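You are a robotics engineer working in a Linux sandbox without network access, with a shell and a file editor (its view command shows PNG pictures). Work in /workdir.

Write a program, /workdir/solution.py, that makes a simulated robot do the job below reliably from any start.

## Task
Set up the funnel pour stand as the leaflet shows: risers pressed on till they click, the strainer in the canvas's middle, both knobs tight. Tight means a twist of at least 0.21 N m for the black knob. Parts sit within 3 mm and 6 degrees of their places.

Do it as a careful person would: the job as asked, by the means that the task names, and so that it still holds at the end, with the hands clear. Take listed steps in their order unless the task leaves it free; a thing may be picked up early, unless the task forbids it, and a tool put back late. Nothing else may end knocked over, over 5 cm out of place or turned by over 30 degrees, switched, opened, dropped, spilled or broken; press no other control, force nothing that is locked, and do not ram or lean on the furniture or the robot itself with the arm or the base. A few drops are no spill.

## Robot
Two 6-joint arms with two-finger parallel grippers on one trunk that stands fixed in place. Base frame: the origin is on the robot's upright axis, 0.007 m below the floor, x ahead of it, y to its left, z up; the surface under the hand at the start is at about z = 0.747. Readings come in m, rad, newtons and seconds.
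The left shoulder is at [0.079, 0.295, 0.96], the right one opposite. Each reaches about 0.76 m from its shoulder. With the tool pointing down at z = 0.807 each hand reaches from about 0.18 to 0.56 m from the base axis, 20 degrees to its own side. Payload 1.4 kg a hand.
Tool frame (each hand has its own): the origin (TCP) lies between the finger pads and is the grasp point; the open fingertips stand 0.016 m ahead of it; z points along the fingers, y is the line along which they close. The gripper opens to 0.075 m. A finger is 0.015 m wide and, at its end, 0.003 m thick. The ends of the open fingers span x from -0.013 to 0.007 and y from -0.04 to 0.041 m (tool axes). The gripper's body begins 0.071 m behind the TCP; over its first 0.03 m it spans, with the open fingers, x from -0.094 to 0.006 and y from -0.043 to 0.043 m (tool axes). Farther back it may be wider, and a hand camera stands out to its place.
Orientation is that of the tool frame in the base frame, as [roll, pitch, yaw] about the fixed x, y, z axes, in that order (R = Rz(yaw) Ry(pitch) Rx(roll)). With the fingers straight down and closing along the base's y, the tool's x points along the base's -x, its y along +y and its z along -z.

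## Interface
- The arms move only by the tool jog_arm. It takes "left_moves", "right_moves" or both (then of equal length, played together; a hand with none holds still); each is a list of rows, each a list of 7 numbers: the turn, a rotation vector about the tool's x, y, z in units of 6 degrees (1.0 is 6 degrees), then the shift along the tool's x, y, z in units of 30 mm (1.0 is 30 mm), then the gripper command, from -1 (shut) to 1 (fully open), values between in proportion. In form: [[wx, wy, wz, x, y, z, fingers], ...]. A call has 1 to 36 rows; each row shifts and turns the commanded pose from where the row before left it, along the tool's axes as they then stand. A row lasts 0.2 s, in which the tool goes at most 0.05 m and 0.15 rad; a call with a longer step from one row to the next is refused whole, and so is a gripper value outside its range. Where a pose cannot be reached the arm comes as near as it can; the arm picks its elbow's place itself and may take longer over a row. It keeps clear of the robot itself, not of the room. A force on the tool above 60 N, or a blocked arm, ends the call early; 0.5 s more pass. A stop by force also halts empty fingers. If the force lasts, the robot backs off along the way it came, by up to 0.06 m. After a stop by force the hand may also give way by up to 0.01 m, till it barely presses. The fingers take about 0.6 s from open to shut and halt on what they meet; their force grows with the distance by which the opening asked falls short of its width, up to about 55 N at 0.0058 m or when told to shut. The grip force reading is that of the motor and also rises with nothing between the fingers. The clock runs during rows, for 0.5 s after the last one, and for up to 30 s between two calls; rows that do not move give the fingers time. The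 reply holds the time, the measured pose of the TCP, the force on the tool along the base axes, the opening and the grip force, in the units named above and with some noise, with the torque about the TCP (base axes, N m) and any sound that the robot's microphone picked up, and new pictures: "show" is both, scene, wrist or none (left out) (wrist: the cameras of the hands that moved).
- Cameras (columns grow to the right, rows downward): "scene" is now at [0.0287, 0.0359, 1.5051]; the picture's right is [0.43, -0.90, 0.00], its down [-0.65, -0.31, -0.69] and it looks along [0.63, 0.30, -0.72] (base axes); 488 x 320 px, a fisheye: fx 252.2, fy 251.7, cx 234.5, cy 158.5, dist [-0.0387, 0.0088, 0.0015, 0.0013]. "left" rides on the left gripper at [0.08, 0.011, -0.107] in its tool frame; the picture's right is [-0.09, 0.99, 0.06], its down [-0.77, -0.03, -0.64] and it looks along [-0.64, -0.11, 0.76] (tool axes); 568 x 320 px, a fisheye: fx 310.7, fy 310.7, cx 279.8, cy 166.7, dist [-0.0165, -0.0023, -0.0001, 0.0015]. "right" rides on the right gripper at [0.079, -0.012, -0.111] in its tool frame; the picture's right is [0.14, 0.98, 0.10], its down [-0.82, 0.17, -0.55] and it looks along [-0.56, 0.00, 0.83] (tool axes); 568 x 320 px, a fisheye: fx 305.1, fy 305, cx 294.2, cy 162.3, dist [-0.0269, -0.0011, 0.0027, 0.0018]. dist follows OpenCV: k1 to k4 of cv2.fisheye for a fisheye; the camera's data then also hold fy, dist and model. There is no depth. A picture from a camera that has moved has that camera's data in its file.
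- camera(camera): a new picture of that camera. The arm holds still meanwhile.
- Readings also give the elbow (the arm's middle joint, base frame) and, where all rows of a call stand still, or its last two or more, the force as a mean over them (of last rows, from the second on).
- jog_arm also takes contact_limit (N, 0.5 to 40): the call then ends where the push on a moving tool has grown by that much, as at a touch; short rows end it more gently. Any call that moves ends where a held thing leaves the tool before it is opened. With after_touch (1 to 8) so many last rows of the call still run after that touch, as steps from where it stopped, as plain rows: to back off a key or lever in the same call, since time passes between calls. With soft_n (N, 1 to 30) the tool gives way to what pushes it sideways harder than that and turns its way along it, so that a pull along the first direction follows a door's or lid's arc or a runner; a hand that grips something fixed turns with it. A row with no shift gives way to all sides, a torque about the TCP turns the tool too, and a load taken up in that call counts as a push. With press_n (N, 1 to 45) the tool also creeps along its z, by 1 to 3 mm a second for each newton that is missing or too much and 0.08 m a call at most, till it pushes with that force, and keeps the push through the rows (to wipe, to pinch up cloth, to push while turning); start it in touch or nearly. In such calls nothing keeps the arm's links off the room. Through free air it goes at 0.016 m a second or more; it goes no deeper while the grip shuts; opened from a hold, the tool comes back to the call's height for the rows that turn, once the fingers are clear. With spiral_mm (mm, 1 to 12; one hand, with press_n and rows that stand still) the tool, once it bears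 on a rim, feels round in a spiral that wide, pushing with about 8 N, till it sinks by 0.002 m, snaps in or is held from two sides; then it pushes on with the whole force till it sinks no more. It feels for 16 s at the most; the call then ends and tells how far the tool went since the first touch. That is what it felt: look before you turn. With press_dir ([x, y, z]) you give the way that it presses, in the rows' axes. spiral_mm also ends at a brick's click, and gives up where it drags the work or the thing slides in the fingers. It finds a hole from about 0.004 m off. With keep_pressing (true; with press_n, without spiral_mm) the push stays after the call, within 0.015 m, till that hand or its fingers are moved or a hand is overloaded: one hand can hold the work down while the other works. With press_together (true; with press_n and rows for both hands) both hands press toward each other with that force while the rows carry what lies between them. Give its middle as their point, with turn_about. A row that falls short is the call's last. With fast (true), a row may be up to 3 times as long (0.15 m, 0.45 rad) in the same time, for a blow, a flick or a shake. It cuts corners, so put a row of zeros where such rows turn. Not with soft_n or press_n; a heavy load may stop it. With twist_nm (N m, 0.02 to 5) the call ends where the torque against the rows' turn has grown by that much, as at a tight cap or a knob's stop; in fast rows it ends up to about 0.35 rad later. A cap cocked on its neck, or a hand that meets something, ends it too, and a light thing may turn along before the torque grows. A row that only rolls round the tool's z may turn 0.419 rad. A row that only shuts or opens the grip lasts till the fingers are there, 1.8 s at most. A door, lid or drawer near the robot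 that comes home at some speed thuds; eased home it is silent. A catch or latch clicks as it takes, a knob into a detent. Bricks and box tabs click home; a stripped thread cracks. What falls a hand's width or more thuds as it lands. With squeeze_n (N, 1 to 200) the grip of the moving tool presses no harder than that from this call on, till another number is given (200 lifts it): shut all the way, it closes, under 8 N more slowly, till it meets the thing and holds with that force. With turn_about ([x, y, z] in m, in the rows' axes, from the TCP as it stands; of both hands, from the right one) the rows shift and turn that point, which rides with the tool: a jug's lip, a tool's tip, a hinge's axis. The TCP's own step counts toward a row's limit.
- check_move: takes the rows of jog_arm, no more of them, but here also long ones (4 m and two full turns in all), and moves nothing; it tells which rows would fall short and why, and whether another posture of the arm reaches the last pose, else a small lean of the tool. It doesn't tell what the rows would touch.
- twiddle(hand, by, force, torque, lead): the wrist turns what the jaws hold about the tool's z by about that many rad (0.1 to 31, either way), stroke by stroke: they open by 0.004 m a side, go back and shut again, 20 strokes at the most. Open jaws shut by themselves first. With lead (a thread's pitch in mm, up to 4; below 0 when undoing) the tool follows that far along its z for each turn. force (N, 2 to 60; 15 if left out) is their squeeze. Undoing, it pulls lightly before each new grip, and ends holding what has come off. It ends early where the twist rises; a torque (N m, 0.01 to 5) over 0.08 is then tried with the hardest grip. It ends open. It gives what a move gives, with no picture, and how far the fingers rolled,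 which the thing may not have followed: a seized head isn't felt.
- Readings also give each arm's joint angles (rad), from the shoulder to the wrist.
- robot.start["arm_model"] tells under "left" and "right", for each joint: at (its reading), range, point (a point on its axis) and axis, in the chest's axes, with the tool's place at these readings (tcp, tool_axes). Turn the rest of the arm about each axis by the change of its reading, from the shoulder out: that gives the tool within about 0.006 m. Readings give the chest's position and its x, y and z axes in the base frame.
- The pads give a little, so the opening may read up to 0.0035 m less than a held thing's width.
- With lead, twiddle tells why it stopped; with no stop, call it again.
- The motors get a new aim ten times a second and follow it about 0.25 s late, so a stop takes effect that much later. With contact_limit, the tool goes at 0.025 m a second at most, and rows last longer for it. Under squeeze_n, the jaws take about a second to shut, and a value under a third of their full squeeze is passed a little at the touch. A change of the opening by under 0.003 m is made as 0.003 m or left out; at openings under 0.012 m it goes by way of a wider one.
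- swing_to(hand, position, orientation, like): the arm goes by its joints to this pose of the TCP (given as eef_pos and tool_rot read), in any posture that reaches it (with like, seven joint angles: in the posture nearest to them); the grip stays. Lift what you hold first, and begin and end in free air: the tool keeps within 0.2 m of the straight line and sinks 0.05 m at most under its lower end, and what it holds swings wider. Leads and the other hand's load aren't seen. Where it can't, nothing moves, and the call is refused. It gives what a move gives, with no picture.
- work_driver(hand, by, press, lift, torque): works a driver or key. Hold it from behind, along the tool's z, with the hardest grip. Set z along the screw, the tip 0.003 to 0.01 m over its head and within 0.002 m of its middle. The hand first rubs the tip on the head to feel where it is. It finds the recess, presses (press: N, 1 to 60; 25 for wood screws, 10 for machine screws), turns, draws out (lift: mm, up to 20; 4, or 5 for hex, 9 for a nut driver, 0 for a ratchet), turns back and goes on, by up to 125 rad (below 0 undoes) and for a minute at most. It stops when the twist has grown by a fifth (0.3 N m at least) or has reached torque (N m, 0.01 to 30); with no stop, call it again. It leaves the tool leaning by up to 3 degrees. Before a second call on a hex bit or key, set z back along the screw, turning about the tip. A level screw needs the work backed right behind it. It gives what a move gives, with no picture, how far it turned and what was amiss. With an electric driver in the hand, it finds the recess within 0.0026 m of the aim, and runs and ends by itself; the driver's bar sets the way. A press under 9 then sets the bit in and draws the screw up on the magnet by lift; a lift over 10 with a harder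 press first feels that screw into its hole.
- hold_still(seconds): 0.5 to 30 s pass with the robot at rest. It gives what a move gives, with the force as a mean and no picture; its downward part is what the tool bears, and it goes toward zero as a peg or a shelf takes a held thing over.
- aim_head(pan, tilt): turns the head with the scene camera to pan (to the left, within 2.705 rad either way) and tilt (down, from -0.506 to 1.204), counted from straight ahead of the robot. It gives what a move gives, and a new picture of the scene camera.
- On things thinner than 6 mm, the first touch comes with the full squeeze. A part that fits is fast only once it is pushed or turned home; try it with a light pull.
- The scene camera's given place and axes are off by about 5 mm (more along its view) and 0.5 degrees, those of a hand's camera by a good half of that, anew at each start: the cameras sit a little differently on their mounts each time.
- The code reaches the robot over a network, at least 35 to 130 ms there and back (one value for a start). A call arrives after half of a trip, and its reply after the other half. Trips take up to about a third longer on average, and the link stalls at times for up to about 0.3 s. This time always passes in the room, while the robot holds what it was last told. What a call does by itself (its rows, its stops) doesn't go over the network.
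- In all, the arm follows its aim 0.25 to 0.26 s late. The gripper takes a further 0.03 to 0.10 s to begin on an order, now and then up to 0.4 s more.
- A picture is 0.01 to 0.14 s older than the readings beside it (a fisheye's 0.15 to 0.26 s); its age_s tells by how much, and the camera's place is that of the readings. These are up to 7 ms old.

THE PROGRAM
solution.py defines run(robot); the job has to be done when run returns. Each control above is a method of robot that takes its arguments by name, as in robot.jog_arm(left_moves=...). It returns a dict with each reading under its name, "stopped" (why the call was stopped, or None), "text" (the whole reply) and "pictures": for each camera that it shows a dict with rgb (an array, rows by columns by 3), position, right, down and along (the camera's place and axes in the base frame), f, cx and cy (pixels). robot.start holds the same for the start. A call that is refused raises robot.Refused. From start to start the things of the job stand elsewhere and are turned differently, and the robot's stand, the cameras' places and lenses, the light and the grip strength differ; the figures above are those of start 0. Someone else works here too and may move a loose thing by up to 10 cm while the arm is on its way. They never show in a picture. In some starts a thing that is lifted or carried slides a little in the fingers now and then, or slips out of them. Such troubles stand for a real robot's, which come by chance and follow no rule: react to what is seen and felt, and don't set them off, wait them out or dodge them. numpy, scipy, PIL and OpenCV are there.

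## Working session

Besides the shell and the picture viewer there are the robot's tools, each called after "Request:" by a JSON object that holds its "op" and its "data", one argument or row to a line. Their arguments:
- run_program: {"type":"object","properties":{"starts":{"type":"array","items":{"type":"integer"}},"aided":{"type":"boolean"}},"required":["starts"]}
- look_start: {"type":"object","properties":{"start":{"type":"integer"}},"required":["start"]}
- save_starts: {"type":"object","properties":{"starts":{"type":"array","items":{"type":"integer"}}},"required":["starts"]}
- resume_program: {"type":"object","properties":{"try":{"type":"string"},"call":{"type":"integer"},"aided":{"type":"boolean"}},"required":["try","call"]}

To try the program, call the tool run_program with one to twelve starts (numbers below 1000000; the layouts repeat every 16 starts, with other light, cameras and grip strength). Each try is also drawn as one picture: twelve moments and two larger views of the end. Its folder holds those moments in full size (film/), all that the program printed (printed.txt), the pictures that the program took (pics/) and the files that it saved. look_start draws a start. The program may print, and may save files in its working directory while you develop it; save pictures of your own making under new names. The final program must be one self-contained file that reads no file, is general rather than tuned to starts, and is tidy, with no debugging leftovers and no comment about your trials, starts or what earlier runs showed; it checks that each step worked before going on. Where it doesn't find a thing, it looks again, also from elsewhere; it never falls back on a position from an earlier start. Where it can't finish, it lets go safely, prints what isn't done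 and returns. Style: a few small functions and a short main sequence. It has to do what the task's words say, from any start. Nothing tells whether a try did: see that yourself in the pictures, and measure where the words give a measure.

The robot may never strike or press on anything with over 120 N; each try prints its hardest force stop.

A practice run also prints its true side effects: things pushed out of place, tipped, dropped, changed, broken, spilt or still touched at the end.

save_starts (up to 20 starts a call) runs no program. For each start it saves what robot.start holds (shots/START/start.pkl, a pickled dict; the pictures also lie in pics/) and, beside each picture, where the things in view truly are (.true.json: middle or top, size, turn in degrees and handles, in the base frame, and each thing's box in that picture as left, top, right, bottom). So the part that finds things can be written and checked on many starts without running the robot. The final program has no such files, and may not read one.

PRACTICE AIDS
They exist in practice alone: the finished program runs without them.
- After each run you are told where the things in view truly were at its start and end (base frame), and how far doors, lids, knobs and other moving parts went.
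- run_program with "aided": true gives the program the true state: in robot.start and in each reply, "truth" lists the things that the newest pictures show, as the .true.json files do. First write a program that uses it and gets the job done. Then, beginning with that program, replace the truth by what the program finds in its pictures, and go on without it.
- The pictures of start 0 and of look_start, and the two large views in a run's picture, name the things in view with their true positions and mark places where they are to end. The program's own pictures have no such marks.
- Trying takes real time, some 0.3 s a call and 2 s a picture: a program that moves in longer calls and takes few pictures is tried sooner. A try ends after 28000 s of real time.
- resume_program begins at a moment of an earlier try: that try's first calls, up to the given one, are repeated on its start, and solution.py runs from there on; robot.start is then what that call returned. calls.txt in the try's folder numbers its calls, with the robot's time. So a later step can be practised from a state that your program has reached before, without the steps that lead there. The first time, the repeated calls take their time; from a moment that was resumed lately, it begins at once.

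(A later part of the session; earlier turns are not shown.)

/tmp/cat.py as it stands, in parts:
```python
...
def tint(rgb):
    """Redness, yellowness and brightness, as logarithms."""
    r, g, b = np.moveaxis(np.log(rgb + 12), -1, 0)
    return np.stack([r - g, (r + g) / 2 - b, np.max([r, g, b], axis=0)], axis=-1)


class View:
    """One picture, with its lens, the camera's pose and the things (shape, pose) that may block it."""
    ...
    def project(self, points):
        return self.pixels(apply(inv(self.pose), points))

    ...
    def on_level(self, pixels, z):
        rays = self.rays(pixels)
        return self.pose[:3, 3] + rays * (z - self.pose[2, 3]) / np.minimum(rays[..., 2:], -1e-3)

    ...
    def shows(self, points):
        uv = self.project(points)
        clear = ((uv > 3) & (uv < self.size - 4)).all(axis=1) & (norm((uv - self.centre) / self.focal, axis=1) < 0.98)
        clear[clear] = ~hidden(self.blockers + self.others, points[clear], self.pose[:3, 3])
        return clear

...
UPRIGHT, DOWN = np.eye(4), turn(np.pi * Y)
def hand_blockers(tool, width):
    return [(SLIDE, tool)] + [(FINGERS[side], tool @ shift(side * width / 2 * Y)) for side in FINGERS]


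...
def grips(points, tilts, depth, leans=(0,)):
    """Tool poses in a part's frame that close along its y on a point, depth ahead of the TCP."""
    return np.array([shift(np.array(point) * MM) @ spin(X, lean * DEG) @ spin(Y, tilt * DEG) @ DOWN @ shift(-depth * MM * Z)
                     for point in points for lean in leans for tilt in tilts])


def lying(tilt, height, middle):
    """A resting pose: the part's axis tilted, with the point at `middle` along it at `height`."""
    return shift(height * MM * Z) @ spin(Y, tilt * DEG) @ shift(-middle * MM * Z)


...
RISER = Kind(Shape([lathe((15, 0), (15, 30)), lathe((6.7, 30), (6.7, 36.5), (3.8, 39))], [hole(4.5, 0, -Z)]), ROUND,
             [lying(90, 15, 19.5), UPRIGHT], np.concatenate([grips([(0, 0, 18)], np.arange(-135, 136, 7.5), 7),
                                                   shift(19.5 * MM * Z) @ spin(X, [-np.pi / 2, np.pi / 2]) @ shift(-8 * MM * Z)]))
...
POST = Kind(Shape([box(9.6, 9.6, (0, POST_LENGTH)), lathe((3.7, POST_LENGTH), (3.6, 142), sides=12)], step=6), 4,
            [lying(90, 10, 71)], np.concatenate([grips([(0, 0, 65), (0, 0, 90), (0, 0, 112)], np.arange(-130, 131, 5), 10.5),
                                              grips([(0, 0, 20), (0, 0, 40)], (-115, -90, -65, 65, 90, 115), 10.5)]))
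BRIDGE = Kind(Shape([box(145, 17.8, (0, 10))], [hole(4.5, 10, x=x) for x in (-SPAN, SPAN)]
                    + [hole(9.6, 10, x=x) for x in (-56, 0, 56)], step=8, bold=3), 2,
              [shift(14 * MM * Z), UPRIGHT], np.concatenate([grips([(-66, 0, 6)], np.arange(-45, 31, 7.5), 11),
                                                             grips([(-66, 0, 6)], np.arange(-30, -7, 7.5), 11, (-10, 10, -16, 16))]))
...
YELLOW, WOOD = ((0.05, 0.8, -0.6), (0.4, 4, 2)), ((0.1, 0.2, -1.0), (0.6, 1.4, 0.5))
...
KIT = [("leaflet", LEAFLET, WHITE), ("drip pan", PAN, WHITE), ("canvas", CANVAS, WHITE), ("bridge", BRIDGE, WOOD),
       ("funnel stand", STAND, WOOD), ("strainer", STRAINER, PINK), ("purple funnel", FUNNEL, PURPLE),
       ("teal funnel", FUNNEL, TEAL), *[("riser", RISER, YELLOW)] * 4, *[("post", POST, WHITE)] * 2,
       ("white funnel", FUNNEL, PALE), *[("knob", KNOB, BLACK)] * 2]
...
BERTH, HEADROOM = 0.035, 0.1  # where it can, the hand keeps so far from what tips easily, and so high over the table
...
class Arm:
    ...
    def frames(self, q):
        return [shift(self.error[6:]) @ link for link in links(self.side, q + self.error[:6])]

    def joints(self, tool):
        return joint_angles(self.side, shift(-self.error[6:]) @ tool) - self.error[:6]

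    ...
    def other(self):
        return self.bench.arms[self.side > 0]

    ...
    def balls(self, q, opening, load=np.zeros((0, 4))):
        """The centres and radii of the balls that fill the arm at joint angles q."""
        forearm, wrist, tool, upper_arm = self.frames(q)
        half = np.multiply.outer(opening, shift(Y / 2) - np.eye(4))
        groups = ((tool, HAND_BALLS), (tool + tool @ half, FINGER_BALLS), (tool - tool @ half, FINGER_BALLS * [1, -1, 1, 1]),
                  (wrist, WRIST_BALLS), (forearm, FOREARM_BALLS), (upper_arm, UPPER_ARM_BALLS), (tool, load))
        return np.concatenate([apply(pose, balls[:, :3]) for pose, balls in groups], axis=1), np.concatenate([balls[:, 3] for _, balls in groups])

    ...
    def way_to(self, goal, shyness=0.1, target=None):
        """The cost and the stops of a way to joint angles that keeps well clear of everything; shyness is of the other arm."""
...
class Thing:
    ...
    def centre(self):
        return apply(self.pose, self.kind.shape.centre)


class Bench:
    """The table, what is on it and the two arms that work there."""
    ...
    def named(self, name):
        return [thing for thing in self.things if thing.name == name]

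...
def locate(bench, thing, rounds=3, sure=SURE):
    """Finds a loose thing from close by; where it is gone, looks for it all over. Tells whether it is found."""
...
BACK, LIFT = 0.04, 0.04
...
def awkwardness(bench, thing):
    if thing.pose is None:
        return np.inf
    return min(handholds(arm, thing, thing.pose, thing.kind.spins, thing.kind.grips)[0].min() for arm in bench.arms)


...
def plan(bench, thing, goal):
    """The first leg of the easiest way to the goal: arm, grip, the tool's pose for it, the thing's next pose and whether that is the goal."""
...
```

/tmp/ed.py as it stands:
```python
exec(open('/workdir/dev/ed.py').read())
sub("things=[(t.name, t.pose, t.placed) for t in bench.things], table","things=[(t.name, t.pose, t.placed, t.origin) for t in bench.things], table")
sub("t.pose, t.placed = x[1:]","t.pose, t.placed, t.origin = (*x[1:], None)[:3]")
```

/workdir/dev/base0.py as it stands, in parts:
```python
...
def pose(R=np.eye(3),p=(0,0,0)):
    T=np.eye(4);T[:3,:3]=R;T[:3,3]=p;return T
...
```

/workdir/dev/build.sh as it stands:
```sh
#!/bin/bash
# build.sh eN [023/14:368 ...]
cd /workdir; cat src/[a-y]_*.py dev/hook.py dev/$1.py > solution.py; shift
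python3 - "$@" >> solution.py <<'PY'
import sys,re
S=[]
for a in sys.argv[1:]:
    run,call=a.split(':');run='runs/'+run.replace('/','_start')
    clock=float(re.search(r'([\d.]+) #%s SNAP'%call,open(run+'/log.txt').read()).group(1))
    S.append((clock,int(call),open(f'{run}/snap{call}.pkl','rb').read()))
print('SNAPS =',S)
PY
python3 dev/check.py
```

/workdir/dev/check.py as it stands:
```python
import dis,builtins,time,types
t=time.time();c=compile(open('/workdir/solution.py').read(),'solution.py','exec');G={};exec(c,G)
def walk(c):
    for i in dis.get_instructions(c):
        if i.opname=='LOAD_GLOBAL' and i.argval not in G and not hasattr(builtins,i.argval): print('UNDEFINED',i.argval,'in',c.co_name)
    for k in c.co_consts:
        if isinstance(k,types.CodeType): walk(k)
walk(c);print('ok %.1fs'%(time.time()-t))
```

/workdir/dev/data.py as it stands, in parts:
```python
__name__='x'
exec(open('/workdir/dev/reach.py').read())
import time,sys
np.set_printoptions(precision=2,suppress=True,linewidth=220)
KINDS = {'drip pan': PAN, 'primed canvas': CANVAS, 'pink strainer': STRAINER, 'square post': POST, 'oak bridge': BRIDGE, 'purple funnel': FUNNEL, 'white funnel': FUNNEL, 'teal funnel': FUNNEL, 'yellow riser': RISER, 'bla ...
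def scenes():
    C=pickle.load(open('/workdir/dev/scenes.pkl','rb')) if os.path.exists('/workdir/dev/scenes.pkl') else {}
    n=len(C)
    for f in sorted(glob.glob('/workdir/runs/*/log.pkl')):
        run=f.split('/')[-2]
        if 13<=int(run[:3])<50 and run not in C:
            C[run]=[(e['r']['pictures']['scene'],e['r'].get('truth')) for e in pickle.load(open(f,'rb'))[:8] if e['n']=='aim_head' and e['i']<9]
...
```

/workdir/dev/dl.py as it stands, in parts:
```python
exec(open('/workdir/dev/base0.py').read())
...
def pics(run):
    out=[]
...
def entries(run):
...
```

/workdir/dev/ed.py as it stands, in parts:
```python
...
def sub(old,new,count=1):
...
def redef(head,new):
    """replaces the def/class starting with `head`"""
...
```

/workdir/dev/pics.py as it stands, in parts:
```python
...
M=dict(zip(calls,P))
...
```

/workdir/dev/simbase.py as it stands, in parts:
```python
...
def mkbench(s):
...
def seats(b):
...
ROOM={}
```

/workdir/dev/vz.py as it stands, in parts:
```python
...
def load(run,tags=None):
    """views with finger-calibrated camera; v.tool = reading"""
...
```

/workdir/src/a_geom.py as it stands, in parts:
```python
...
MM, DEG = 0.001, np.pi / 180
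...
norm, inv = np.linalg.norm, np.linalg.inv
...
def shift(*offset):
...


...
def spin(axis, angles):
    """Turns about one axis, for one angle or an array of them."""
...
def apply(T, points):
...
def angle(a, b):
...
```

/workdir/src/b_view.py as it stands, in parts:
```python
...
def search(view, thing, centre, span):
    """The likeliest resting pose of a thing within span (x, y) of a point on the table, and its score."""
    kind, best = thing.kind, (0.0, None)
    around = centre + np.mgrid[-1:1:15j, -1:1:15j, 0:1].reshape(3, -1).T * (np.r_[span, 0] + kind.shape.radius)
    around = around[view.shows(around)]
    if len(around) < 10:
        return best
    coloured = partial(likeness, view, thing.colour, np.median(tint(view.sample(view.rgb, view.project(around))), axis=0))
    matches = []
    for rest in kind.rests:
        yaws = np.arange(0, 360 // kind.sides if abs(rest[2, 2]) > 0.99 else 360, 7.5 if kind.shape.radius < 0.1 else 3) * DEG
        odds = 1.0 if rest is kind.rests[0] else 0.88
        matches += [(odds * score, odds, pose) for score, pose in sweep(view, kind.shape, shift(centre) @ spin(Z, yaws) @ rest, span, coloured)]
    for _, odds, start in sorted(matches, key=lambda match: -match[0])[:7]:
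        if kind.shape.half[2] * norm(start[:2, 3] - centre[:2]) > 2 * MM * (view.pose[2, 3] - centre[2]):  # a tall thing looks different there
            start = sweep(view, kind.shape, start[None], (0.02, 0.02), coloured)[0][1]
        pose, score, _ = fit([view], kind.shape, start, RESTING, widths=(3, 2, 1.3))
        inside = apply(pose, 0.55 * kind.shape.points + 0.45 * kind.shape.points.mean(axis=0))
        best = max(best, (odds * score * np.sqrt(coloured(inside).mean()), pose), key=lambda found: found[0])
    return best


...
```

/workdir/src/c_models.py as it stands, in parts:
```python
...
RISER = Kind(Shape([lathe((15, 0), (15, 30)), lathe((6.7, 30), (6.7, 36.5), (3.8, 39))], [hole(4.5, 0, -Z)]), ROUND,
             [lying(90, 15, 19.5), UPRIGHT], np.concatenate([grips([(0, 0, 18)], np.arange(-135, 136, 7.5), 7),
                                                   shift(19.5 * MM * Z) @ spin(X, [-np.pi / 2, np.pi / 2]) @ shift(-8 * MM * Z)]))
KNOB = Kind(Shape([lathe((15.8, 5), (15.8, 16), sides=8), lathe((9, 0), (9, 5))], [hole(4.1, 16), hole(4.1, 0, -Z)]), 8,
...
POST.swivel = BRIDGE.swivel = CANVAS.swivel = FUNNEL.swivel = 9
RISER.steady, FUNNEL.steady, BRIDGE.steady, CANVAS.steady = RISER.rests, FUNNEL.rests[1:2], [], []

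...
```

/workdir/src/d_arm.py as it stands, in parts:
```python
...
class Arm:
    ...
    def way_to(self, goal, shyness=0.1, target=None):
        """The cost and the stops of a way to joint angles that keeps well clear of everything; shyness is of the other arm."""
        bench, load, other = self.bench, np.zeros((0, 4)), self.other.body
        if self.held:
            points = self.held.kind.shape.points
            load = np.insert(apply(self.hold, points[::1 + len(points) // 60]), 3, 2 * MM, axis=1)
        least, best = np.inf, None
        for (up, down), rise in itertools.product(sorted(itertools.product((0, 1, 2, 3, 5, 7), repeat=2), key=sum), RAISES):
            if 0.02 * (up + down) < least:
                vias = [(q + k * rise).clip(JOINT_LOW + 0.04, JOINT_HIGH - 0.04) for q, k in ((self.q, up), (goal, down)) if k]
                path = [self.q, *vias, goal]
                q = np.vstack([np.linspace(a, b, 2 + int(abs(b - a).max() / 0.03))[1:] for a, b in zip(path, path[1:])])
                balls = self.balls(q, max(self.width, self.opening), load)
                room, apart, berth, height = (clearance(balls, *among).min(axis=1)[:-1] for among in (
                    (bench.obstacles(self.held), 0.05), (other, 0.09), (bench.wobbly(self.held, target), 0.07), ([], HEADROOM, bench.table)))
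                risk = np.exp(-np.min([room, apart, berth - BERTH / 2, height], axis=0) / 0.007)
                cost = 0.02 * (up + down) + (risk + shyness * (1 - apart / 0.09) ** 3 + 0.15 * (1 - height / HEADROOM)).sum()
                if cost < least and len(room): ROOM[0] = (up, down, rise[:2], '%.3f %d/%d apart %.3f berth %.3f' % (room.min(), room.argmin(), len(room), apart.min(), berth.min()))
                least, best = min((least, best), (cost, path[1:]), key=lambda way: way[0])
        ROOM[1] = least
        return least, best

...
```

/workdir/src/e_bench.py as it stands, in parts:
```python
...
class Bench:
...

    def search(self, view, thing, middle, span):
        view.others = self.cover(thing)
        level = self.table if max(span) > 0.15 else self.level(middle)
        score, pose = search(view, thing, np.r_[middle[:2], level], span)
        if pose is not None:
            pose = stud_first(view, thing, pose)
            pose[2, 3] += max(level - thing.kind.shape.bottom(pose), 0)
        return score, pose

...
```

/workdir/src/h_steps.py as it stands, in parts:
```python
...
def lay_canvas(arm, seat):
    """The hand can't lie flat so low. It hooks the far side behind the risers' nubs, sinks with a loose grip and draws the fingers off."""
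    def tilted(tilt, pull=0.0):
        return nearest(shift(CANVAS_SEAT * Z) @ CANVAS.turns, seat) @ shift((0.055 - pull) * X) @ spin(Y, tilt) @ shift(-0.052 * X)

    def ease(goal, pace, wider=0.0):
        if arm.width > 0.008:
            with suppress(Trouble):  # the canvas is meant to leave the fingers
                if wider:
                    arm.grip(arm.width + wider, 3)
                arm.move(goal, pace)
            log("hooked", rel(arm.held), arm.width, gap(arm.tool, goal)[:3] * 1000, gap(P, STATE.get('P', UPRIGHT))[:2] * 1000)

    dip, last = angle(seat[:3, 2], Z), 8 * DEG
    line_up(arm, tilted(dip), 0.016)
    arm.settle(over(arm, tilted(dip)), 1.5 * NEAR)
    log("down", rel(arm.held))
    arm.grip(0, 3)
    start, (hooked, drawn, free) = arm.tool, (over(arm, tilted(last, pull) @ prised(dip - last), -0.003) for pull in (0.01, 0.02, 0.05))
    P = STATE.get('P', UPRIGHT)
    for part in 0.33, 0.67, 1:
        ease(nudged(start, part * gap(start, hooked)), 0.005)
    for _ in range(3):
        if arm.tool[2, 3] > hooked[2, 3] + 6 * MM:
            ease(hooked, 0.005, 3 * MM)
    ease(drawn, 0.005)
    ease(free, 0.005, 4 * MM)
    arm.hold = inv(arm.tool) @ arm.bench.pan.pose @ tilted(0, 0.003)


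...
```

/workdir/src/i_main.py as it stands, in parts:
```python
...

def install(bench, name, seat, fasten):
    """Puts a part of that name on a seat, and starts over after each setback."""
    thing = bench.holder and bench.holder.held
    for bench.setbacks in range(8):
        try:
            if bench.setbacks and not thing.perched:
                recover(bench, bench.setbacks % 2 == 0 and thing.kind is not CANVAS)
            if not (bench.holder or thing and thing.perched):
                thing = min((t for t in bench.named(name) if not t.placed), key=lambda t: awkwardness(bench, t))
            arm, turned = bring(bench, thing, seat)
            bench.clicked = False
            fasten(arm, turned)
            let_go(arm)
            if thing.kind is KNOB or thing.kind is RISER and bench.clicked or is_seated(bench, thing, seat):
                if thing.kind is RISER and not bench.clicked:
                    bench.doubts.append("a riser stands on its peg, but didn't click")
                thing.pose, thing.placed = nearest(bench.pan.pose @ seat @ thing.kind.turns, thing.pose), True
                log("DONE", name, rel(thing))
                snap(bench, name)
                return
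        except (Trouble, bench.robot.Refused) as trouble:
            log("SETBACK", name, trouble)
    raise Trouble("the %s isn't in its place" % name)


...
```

```bash
cd /workdir && cp -r src /tmp/src_bak11 && cat dev/vz.py dev/reach.py | head -60; ls -t dev | head -40; cat dev/sim.py dev/par.sh; cat runs/069_start121/pics/$(ls runs/069_start121/pics | grep json | sed -n 50p)
```

```text
exec(open('/workdir/dev/dl.py').read())
fk0,ik0=fk,ik
import os
for f in sorted(glob.glob('/workdir/src/[a-y]_*.py')): exec(compile(open(f).read(),f,'exec'))
def draw(view,items,scale=2,crop=None,gamma=0.8,flip=True):
    im=cv2.resize(((view.rgb/255)**gamma*255).astype(np.uint8),None,fx=scale,fy=scale,interpolation=cv2.INTER_CUBIC)
    cols=[(255,0,0),(0,255,0),(0,80,255),(255,0,255),(0,255,255)]
    for k,(sh,T) in enumerate(items):
        _,uv,n,l=view.outline(sh,T)
        for u,nn,ll in zip(uv,n,l):
            t=np.array([nn[1],-nn[0]])*ll*0.2
            a,b=[tuple(int(round(x*16)) for x in (u+s*t+0.5)*scale-0.5) for s in(-1,1)]
            cv2.line(im,a,b,cols[k%5],1,cv2.LINE_AA,4)
    if crop is not None:
        c=(view.project(np.asarray(crop[0]))+.5)*scale;r=int(crop[1]*scale)
        im=cv2.getRectSubPix(im,(2*r,2*r),(float(int(c[0]))+.5,float(int(c[1]))+.5))
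    return np.ascontiguousarray(im[::-1,::-1]) if flip and view.size[0]==568 else im
def tpose(t): return shift(t['centre'])@turn(Z*t['yaw']*DEG)
def rrect(a,b,r,z):
    return np.array([[sx*(a-r)+r*np.cos(t),sy*(b-r)+r*np.sin(t),z] for k,(sx,sy) in enumerate([(1,1),(-1,1),(-1,-1),(1,-1)]) for t in k*np.pi/2+np.linspace(0,np.pi/2,5)])
from scipy.spatial import cKDTree
def bundle(make,par,D,fixed=(),widths=(4,4,3,3,2,2,1.5,1.5,1.2,1.2,1,1),slack=[.02]*3+[.1]*3,sig=3.0):
    """D: list of [views, pose, prior]"""
    keys=[k for k in par if k not in fixed];par=dict(par)
    for w in widths:
        S=make(**par);dP=[]
        for k in keys:
            S2=make(**dict(par,**{k:par[k]+0.002}));d=(S2.points[cKDTree(S2.points).query(S.points)[1]]-S.points)/0.002
            d[norm(d,axis=1)>0.004]=0;dP.append(d)
        tree=cKDTree(S.points);H=np.eye(len(keys))/sig**2;g=np.zeros(len(keys));sc=[]
        for d in D:
            d[1],s,_=fit(d[0],S,d[1],slack,d[2] if len(d)>2 else None,(w,));sc.append(s);T=d[1]
            A=np.zeros((6+len(keys),)*2);A[:6,:6]=np.diag(1/np.square(slack));b=np.zeros(len(A))
            if len(d)>2:b[:6]=A[:6,:6]@gap(T,d[2])
            for v in d[0]:
                e=Edges(v,S,T,int(2*w+2));B=inv(v.pose)
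                if not len(e.uv):continue
                idx=tree.query(e.points)[1]
                J=[e.travel(B@nudged(T,1e-5*x))/1e-5 for x in np.eye(6)]
                J+=[((v.project(apply(T,e.points+0.01*x[idx]))-e.uv)*e.normals).sum(1)/0.01 for x in dP]
                J=np.array(J);m,wt=e.match(np.zeros(len(idx)),w);W=J*wt*e.length/(6*w*w);A+=W@J.T;b+=W@m
            K=A[6:,:6]@inv(A[:6,:6]);H+=A[6:,6:]-K@A[:6,6:];g+=b[6:]-K@b[:6]
        for k,x in zip(keys,np.linalg.solve(H,g)): par[k]=round(float(par[k]+1.5*x),2)
    print(round(np.mean(sc),3),par);return par,sc
def load(run,tags=None):
    """views with finger-calibrated camera; v.tool = reading"""
    P=pics(run);out=[]
    for h in SIDE:
        Q=[p for p in P if p['cam']==h]
        if not Q: continue
        V=[View(p) for p in Q]
        M=[inv(rd(p['r'],h))@v.pose for p,v in zip(Q,V)];given=nudged(M[0],np.median([gap(M[0],m) for m in M],axis=0))
        W=[View(p) for p in Q[:6]]
        for v in W:v.pose=given
        F=fit(W,finger_outline(.075),np.eye(4),[.003]*3+[.004]*3,widths=(12,8,5,2.5,1.3))[0];mount=inv(F)@given
        for p,v in zip(Q,V):
            v.tool=v.pose@inv(given);v.mount=mount;v.pose=v.tool@mount;v.h=h;v.tag=p['tag'];v.truth=p['truth'];v.r=p['r'];v.cmd=p['cmd']
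            v.blockers=hand_blockers(v.tool,p['r'][h+'_gripper_width'])
            if tags is None or p['tag'] in tags: out.append(v)
    return out,P[0]['truth']
carry.py
pics.py
canv.py
cv.py
mid.py
strip_subs.py
strip.py
fin.py
full.py
hook.py
tr.py
S.py
fh.py
meet.py
pan.py
fun.py
R.sh
jq.py
blk.py
unsnap.py
moved.py
short.py
tight.py
tp.py
data.py
rd.py
vz.py
dl.py
scenes.pkl
simbase.py
top.py
late.py
bl.py
er.py
show.py
sim.py
e19.py
e18.py
e17.py
plotsteps.py
exec(open('/workdir/dev/simbase.py').read())
for s in map(int,sys.argv[1:]):
    b=mkbench(s);o=f'{s}:';t0=time.time()
    for name,seat in seats(b):
        c=[t for t in b.named(name) if not t.placed]
        th=min(c, key=lambda t: awkwardness(b,t));kind=th.kind
        goal=b.pan.pose@seat;o+=' '+name[:2]+':'
        for k in range(6):
            th.badly_held=awkwardness(b,th)>20;o+='P'*int(th.badly_held)
            try: arm,grip,grasp,nxt,last=plan(b,th,goal)
            except Trouble:
                o+=f'FAIL{th.centre[:2]}';break
            o+=arm.name[0].upper()+('%.0f'%LAST[7]);th.pose=nxt
            if not last and kind is RISER and nxt[2,2]>.8: th.pose=shift(*nxt[:2,3],b.table)
            if last:o+='/%d'%(np.arccos(-LAST[16][2])/DEG+.5);break
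        th.pose=goal;th.placed=True
    print(o,'%.0fs'%(time.time()-t0),flush=True)
#!/bin/bash
cd /workdir; export OMP_NUM_THREADS=1; f=$1; shift; echo $@ | xargs -n $(( ($# + 1) / 2 )) -P 2 python3 dev/$f.py 2>&1
{"position": [0.2246, -0.3494, 1.0491], "right": [0.9221, -0.0767, 0.3793], "down": [-0.1463, -0.9765, 0.1582], "along": [0.3582, -0.2014, -0.9116], "f": 311.5, "cx": 278.2, "cy": 167.3, "fy": 311.4, "dist": [-0.0543, 0.0102, -0.0007, 0.0019], "model": "fisheye", "age_s": 0.236}
```

```bash
cd /workdir && cat > /tmp/e.py <<'EOF'
exec(open('/workdir/dev/ed.py').read())
sub('''             [lying(90, 15, 19.5), UPRIGHT], np.concatenate([grips([(0, 0, 18)], np.arange(-135, 136, 7.5), 7),
                                                   shift(19.5 * MM * Z) @ spin(X, [-np.pi / 2, np.pi / 2]) @ shift(-8 * MM * Z)]))''',
'''             [lying(90, 15, 19.5), UPRIGHT, lying(141, 17.6, 19.5)],
             np.concatenate([grips([(0, 0, 18)], np.arange(-135, 136, 7.5), 7), shift(19.5 * MM * Z) @ spin(X, [-np.pi / 2, np.pi / 2]) @ shift(-8 * MM * Z)]))''')
sub('CANVAS.steady = RISER.rests,','CANVAS.steady = RISER.rests[:2],')
sub('''    for rest in kind.rests:
        yaws''','''    for rest, odds in zip(kind.rests, (1, 0.88, 0.82)):
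        yaws''')
sub('''        odds = 1.0 if rest is kind.rests[0] else 0.88
''','')
sub('''                cost = 0.02 * (up + down) + (risk + shyness * (1 - apart / 0.09) ** 3 + 0.15 * (1 - height / HEADROOM)).sum()
''','''                risk += 2 * bench.overhang(balls[0][:, -len(load):].mean(axis=1)[:-1]) if self.held else 0
                cost = 0.02 * (up + down) + (risk + shyness * (1 - apart / 0.09) ** 3 + 0.15 * (1 - height / HEADROOM)).sum()
''')
sub('''that keeps well clear of everything; shyness is of the other arm."""''','''that keeps clear of everything, and the load over the table; shyness is of the other arm."""''')
sub('''    def search(self, view, thing, middle, span):''','''    def overhang(self, points):
        """How far points lie outside the part of the table that is known."""
        sides = ConvexHull(self.top).equations
        return (points[:, :2] @ sides[:, :2].T + sides[:, 2]).max(axis=1, initial=0)

    def search(self, view, thing, middle, span):''')
sub('''            if not (bench.holder or thing and thing.perched):
                thing = min((t for t in bench.named(name) if not t.placed), key=lambda t: awkwardness(bench, t))
''','''            if not (bench.setbacks % 3 or bench.holder or thing and thing.perched):
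                thing = choose(bench, name, thing)
''')
sub('''def install(bench,''','''def choose(bench, name, troublesome):
    """The handiest loose part of that name. One that has given trouble is found again and, if there is another, left for later."""
    if troublesome:
        locate(bench, troublesome)
    return min((t for t in bench.named(name) if not t.placed), key=lambda t: (t is troublesome, awkwardness(bench, t)))


def install(bench,''')
sub('''It hooks the far side behind the risers' nubs, sinks with a loose grip and draws the fingers off."""''','''It hooks the far side behind the risers' nubs, sinks with an ever looser grip and draws the fingers off."""''')
EOF
python3 /tmp/e.py && cat > dev/rt.py <<'EOF'
"""rt.py RUN: the riser search on logged pictures against the truth"""
exec(open('/workdir/dev/simbase.py').read())
import json
KK=dict([k[:2] for k in KIT])
R=Thing('riser',RISER,YELLOW)
if sys.argv[1]=='x':
    sys.argv[1]='069/121';exec(open('/workdir/dev/pics.py').read())
    for c in 161,169,172,207:
        j=json.load(open(M[c][:-3]+'json'));j['rgb']=cv2.imread(M[c])[...,::-1];v=View(j)
        y=(tint(v.rgb)[...,1]>.9).astype(np.uint8);n,l,st,ce=cv2.connectedComponentsWithStats(y)
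        for k in range(1,n):
            if st[k,4]>300:
                for tb in (.745,):
                    p=v.on_level(ce[k][None],tb+.018)[0];s,T=search(v,R,np.r_[p[:2],tb],(.025,.025));print(c,p,'%.2f'%s,T is not None and int(angle(T[:3,2],Z)/DEG))
else:
  for d in sorted(glob.glob('/workdir/runs/%s*'%sys.argv[1])):
    o=[];n=0
    for e in entries(d.split('/')[-1]):
        if 'things' not in e or e['i']<50 or e['held'] or e['i']>500: continue
        v=View(e['r']['pictures'][e['k']['camera']]);v.pose=e['pose'];v.blockers=hand_blockers(e['tool'],e['width'])
        for t in e['r'].get('truth') or []:
            c=np.array(t['centre'])
            if 'riser' in t['name'] and c[2]<e['table']+.024 and .17<norm(c-v.pose[:3,3])<.4 and norm(v.project(c)-v.centre)<110:
                v.others=[(KK[nm].body,p) for nm,p in e['things'] if p is not None and nm!='support' and norm(apply(p,KK[nm].shape.centre)-c)>.02]
                if not v.shows(c[None]).all(): continue
                s,T=search(v,R,np.r_[c[:2],e['table']],(.025,.025));n+=1
                if T is not None and abs(angle(T[:3,2],Z)/DEG-t['tilt'])>20: o.append((e['i'],round(s,2),int(angle(T[:3,2],Z)/DEG),t['tilt']))
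    print(d[14:],n,o,flush=True)
EOF
export OMP_NUM_THREADS=1; python3 dev/rt.py x; (timeout 500 python3 dev/rt.py 067 > /tmp/a.txt 2>&1 & timeout 500 python3 dev/rt.py 066 > /tmp/b.txt 2>&1; wait); cat /tmp/a.txt /tmp/b.txt
```

```text
161 [ 0.46 -0.06  0.76] 0.48 140
161 [ 0.43 -0.32  0.76] 0.55 90
169 [ 0.43 -0.07  0.76] 0.55 140
169 [ 0.36 -0.41  0.76] 0.33 90
172 [ 0.46 -0.3   0.76] 0.31 90
172 [ 0.44 -0.06  0.76] 0.50 140
172 [ 0.47 -0.01  0.76] 0.29 141
172 [ 0.68 -0.18  0.76] 0.46 90
207 [ 0.47 -0.    0.76] 0.03 141
207 [ 0.45 -0.09  0.76] 0.43 140
207 [ 0.43 -0.32  0.76] 0.49 90
067_start100 24 []
067_start101 36 []
067_start102 24 []
067_start103 28 []
067_start104 19 []
067_start105 20 []
067_start106 19 []
067_start107 26 []
067_start108 28 []
067_start109 31 []
067_start110 25 []
067_start111 24 []
066_start64 27 []
066_start65 24 []
066_start66 22 []
066_start67 33 []
066_start68 23 []
066_start69 28 []
066_start70 25 []
066_start71 25 []
066_start72 17 []
066_start74 28 []
066_start75 26 []
066_start77 23 []
```

```bash
cd /workdir && for r in 049 05? 06?; do for d in runs/${r}_*; do [ -f $d/log.txt ] && grep -H "SETBACK" $d/log.txt | grep -iv canvas | grep -i "left\|leaves" | sed 's/runs.//; s/.log.txt//' | cut -c1-130; done; done; ls runs | cut -c1-3 | uniq -c | tail -25 | tr '\n' ' '
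```

```text
052_start11:1135.0 #629 SETBACK post stopped in row 6 (left hand): the held thing left the tool; the commanded pose is now the mea
052_start2: 519.0 #251 SETBACK riser stopped in row 4 (left hand): the arm was blocked; the commanded pose is now the measured one
052_start2: 592.0 #292 SETBACK riser stopped in row 4 (left hand): the arm was blocked; the commanded pose is now the measured one
052_start2: 778.7 #401 SETBACK riser stopped in row 4 (left hand): the arm was blocked; the commanded pose is now the measured one
052_start2: 848.9 #440 SETBACK riser stopped in row 4 (left hand): the arm was blocked; the commanded pose is now the measured one
055_start2:1367.3 #762 SETBACK riser stopped in row 3 (left hand): the arm was blocked (hand on something outside); the commanded 
055_start4: 656.5 #352 SETBACK riser stopped in row 3 (left hand): the arm was blocked; the commanded pose is now the measured one
056_start13:1185.5 #692 SETBACK post stopped in row 6 (left hand): the held thing left the tool; the commanded pose is now the mea
056_start26:1253.3 #690 SETBACK post stopped in row 7 (right hand): the held thing left the tool; the commanded pose is now the me
056_start26:1560.5 #876 SETBACK bridge stopped in row 5 (left hand): the held thing left the tool; the commanded pose is now the m
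056_start31:2561.3 #1476 SETBACK purple funnel stopped in row 7 (left hand): the held thing left the tool; the commanded pose is n
057_start38:1942.2 #1104 SETBACK bridge stopped in row 10 (left hand): the held thing left the tool; the commanded pose is now the
057_start41:1679.5 #942 SETBACK post stopped in row 6 (right hand): the held thing left the tool; the commanded pose is now the me
058_start40:1319.2 #760 SETBACK post stopped in row 7 (right hand): the held thing left the tool; the commanded pose is now the me
058_start49:1720.3 #957 SETBACK post stopped in row 6 (left hand): the held thing left the tool; the commanded pose is now the mea
058_start49:1770.1 #987 SETBACK post stopped in row 5 (left hand): the held thing left the tool; the commanded pose is now the mea
066_start74:2026.2 #1136 SETBACK knob stopped in row 3 (right hand): the held thing left the tool; the commanded pose is now the m
067_start105: 259.3 #109 SETBACK riser stopped in row 6 (right hand): the held thing left the tool; the commanded pose is now the 
      1 044       1 045       4 046      12 047       1 049       1 050       1 051      12 052       1 053       1 054      12 055      12 056      12 057      12 058       1 059       1 060       1 061       1 062       1 063      12 066      12 067       1 068      12 069       4 070       1 071 
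```

```bash
cd /workdir && cat > dev/t3.py <<'EOF'
exec(open('/workdir/dev/simbase.py').read())
rng=np.random.default_rng(0)
for s in map(int,sys.argv[1:]):
    b=mkbench(s);o=f'{s}:'
    for th,(name,seat) in zip(b.named('riser'),seats(b)):
        th.pose=shift(*th.centre[:2],b.table)@spin(Z,rng.random()*6.28)@RISER.rests[2];goal=b.pan.pose@seat;o+=' | '
        for k in range(6):
            th.badly_held=awkwardness(b,th)>20;o+='P'*int(th.badly_held)
            try: arm,grip,grasp,nxt,last=plan(b,th,goal)
            except Trouble:
                o+=f'FAIL{th.centre[:2]}';break
            o+=arm.name[0].upper()+('%.0f>%d '%(LAST[7],angle(nxt[:3,2],Z)/DEG));th.pose=nxt
            if not last and nxt[2,2]>.8: th.pose=shift(*nxt[:2,3],b.table)
            elif not last: th.pose=shift(*th.centre[:2],b.table)@spin(Z,np.arctan2(nxt[1,2],nxt[0,2]))@RISER.rests[0]
            if last:break
        th.pose=goal;th.placed=True
    print(o,flush=True)
    if s==10:
        A,B=b.named('post');goal=b.pan.pose@max([x for n,x in seats(b) if n=='post'],key=lambda x:(b.pan.pose@x)[0,3])
        for d in (.1,.05,.02,0):
            A.pose=shift(-d,-d,.05)@goal
            try: plan(b,B,goal);print(d,LAST[7])
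            except Trouble as t: print(d,t)
EOF
bash dev/par.sh t3 10 9 3 5
```

```text
10: | R33>90 L25>14 L17>0  | L22>90 R15>14 L7>0  | R20>89 R13>14 R4>0  | R17>90 R9>14 L0>0 
3: | R21>90 R10>22 L0>0  | R17>90 R10>14 R1>0  | R27>89 R10>14 R1>0  | R18>90 R11>22 R0>0 
0.1 20.802447514462294
0.05 20.802447514462294
0.02 no hand can bring the post to its place
0 26.80798591670976
9: | R34>89 L26>14 L17>0  | PFAIL[ 0.68 -0.2 ] | R18>90 R12>0 R4>0  | R18>90 R8>14 L0>0 
5: | R16>90 R9>14 L1>0  | R15>90 R9>14 L0>0  | PFAIL[ 0.2  -0.31] | R15>90 R8>0 R0>0 
```

```bash
cd /workdir && cat > dev/t4.py <<'EOF'
exec(open('/workdir/dev/simbase.py').read())
_o=Bench.overhang
for s in map(int,sys.argv[1:]):
    b=mkbench(s);o=f'{s}:'
    for name,seat in seats(b):
        th=min([t for t in b.named(name) if not t.placed], key=lambda t: awkwardness(b,t));kind=th.kind;goal=b.pan.pose@seat
        for k in range(4*(kind in(POST,BRIDGE))):
            try: arm,grip,grasp,nxt,last=plan(b,th,goal)
            except Trouble: break
            arm.other.q=arm.other.parked;arm.q=arm.joints(shift(LIFT*Z)@grasp);arm.held,arm.hold=th,inv(grip);arm.width=.02;arm.opening=0;o+=' '+name[:2]+':'
            for c in 0,1,4:
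                Bench.overhang=lambda s,p:c*_o(s,p)
                path=[arm.q,*arm.way_to(arm.joints(shift(.05*Z)@nxt@grip))[1]]
                q=np.vstack([np.linspace(a,bb,15) for a,bb in zip(path,path[1:])]);P=apply(arm.frames(q)[2]@arm.hold,kind.shape.centre[None])[:,0]
                o+='%.0f,%.0f,%s/'%(_o(b,P).max()*100,(P[:,2].max()-b.table)*100,ROOM[0][3][3:5])
            arm.held=None;th.pose=nxt
            if last:break
        th.pose=goal;th.placed=True
    print(o,flush=True)
EOF
timeout 550 bash dev/par.sh t4 0 1 2 3 4 5 6 7 8 9 10 11 12 13 14 15
```

```text
8: po:2,26,24/2,43,24/2,26,21/ po:3,21,28/1,33,28/0,39,28/ br:0,23,42/0,23,42/0,23,42/
0: po:0,13,32/0,13,32/0,13,32/ po:0,31,32/0,31,32/0,31,32/ po:4,14,42/4,13,42/3,11,41/ po:3,25,19/1,40,20/1,40,19/ br:2,23,42/1,27,36/1,27,36/
9: po:0,19,22/0,19,22/0,19,22/ po:0,30,24/0,30,24/0,30,24/ po:3,15,25/1,34,25/1,34,25/ po:0,20,26/0,20,26/0,20,26/ br:4,23,43/2,45,43/2,45,43/
1: po:1,13,50/1,13,50/1,13,50/ po:0,27,25/0,27,25/0,27,25/ po:7,23,08/3,26,07/3,26,07/ po:3,22,31/1,28,32/1,28,32/ br:0,23,38/0,23,38/0,23,38/
10: po:15,19,25/6,24,25/3,24,11/ po:0,22,19/0,22,19/0,22,19/ po:8,24,23/2,33,29/2,33,29/ br:0,23,43/0,23,43/0,23,43/
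2: po:4,13,43/1,8,39/1,8,39/ po:4,24,32/1,29,32/0,34,32/ po:3,14,11/1,13,12/1,13,12/ po:1,35,25/1,43,25/0,43,25/ br:0,23,27/0,23,27/0,23,27/
11: po:4,16,25/3,28,25/2,28,25/ po:2,15,26/2,15,26/1,19,26/ po:0,19,24/0,19,24/0,19,24/ po:8,27,16/0,29,09/0,29,09/ br:2,23,25/1,46,30/1,46,30/
3: po:2,22,13/0,29,13/0,29,13/ po:0,15,22/0,15,22/0,15,22/ po:0,20,25/0,20,25/0,20,25/ po:1,24,25/1,24,25/1,24,25/ br:1,23,34/1,23,34/0,35,33/
12: po:4,35,24/1,43,24/1,43,24/ po:2,34,24/2,34,24/2,34,24/ br:0,50,29/0,50,29/0,50,29/
13: po:4,24,28/3,33,28/2,37,19/ po:3,27,03/1,35,03/1,35,10/ br:0,23,40/0,23,40/0,23,40/
4: po:4,37,25/2,23,23/2,23,23/ po:1,14,37/1,14,37/1,14,37/ po:0,25,33/0,25,33/0,25,33/ br:0,28,33/0,28,33/0,28,33/
14: po:6,22,25/2,41,25/2,41,25/ po:11,13,31/1,26,20/1,26,20/ po:3,24,35/0,38,30/0,38,30/ br:0,27,40/0,27,40/0,27,40/
5: po:0,28,17/0,28,17/0,28,17/ po:2,25,22/2,25,22/2,25,22/ po:0,23,32/0,23,32/0,23,32/ br:0,23,33/0,23,33/0,23,33/
15: po:1,16,25/1,16,25/1,16,25/ po:0,25,31/0,25,31/0,25,31/ po:4,27,19/1,24,25/1,24,25/ po:5,28,28/0,39,28/0,39,28/ br:0,23,42/0,23,42/0,23,42/
6: po:2,18,32/2,18,32/1,13,32/ po:0,23,31/0,23,31/0,23,31/ po:15,21,29/1,24,31/1,24,31/ po:2,22,34/0,25,34/0,25,34/ br:5,31,16/5,39,16/4,46,16/
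7: po:6,27,23/2,14,22/2,14,22/ po:2,23,32/0,29,33/0,33,33/ po:2,14,30/2,14,30/1,14,30/ po:0,46,24/0,46,24/0,46,24/ br:3,23,38/1,48,38/1,48,38/
```

```bash
cd /workdir && cat > /tmp/e.py <<'EOF'
exec(open('/workdir/dev/ed.py').read())
redef('    def overhang','''
    def exposure(self, points):
        """A cost for carrying a part to points high over the table, or outside the part of it that is known."""
        sides = ConvexHull(self.top).equations
        outside = (points[:, :2] @ sides[:, :2].T + sides[:, 2] - 0.02).max(axis=1, initial=0)
        return 3 * outside + 0.5 * np.maximum(points[:, 2] - self.table - 0.2, 0)
''')
sub("risk += 2 * bench.overhang(","risk += bench.exposure(")
EOF
python3 /tmp/e.py; sed -i 's/_o=Bench.overhang/_e=Bench.exposure;_o=lambda b,P:(lambda S:(P[:,:2]@S[:,:2].T+S[:,2]).max(1,initial=0))(ConvexHull(b.top).equations)/; s/Bench.overhang=lambda s,p:c\*_o(s,p)/Bench.exposure=lambda s,p:c*_e(s,p)/; s/for c in 0,1,4/for c in 0,1/' dev/t4.py; timeout 550 bash dev/par.sh t4 0 1 2 3 6 7 10 11 13 14
```

```text
0: po:0,13,32/0,13,32/ po:0,31,32/0,25,32/ po:4,14,42/4,13,42/ po:3,25,19/3,21,19/ br:2,23,42/2,23,42/
7: po:6,27,23/3,19,23/ po:2,23,32/1,23,32/ po:2,14,30/2,14,30/ po:0,46,24/0,18,24/ br:3,23,38/1,20,33/
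1: po:1,13,50/1,13,50/ po:0,27,25/0,25,25/ po:7,23,08/3,14,07/ po:3,22,31/3,22,31/ br:0,23,38/0,23,38/
10: po:15,19,25/6,24,25/ po:0,22,19/0,19,19/ po:8,24,23/2,21,29/ br:0,23,43/1,19,32/
2: po:4,13,43/1,8,39/ po:4,24,32/2,23,32/ po:3,14,11/3,14,11/ po:1,35,25/2,22,26/ br:0,23,27/0,19,26/
11: po:4,16,25/3,20,25/ po:2,15,26/2,15,26/ po:0,19,24/0,19,24/ po:8,27,16/0,23,09/ br:2,23,25/2,23,25/
13: po:4,24,28/3,21,28/ po:3,27,03/2,23,03/ br:0,23,40/0,20,33/
3: po:2,22,13/0,20,13/ po:0,15,22/0,15,22/ po:0,20,25/0,19,24/ po:1,24,25/1,24,25/ br:1,23,34/1,23,34/
14: po:6,22,25/3,26,26/ po:11,13,31/1,20,21/ po:3,24,35/2,22,21/ br:0,27,40/0,23,36/
6: po:2,18,32/2,18,32/ po:0,23,31/0,22,31/ po:15,21,29/1,24,31/ po:2,22,34/0,20,22/ br:5,31,16/5,23,16/
```

```bash
cd /workdir && cat dev/full.py && bash dev/build.sh full && wc -l solution.py
```

```text
STATE['until'] = 5600
run = wrap(run)
ok 2.0s
1923 solution.py
```

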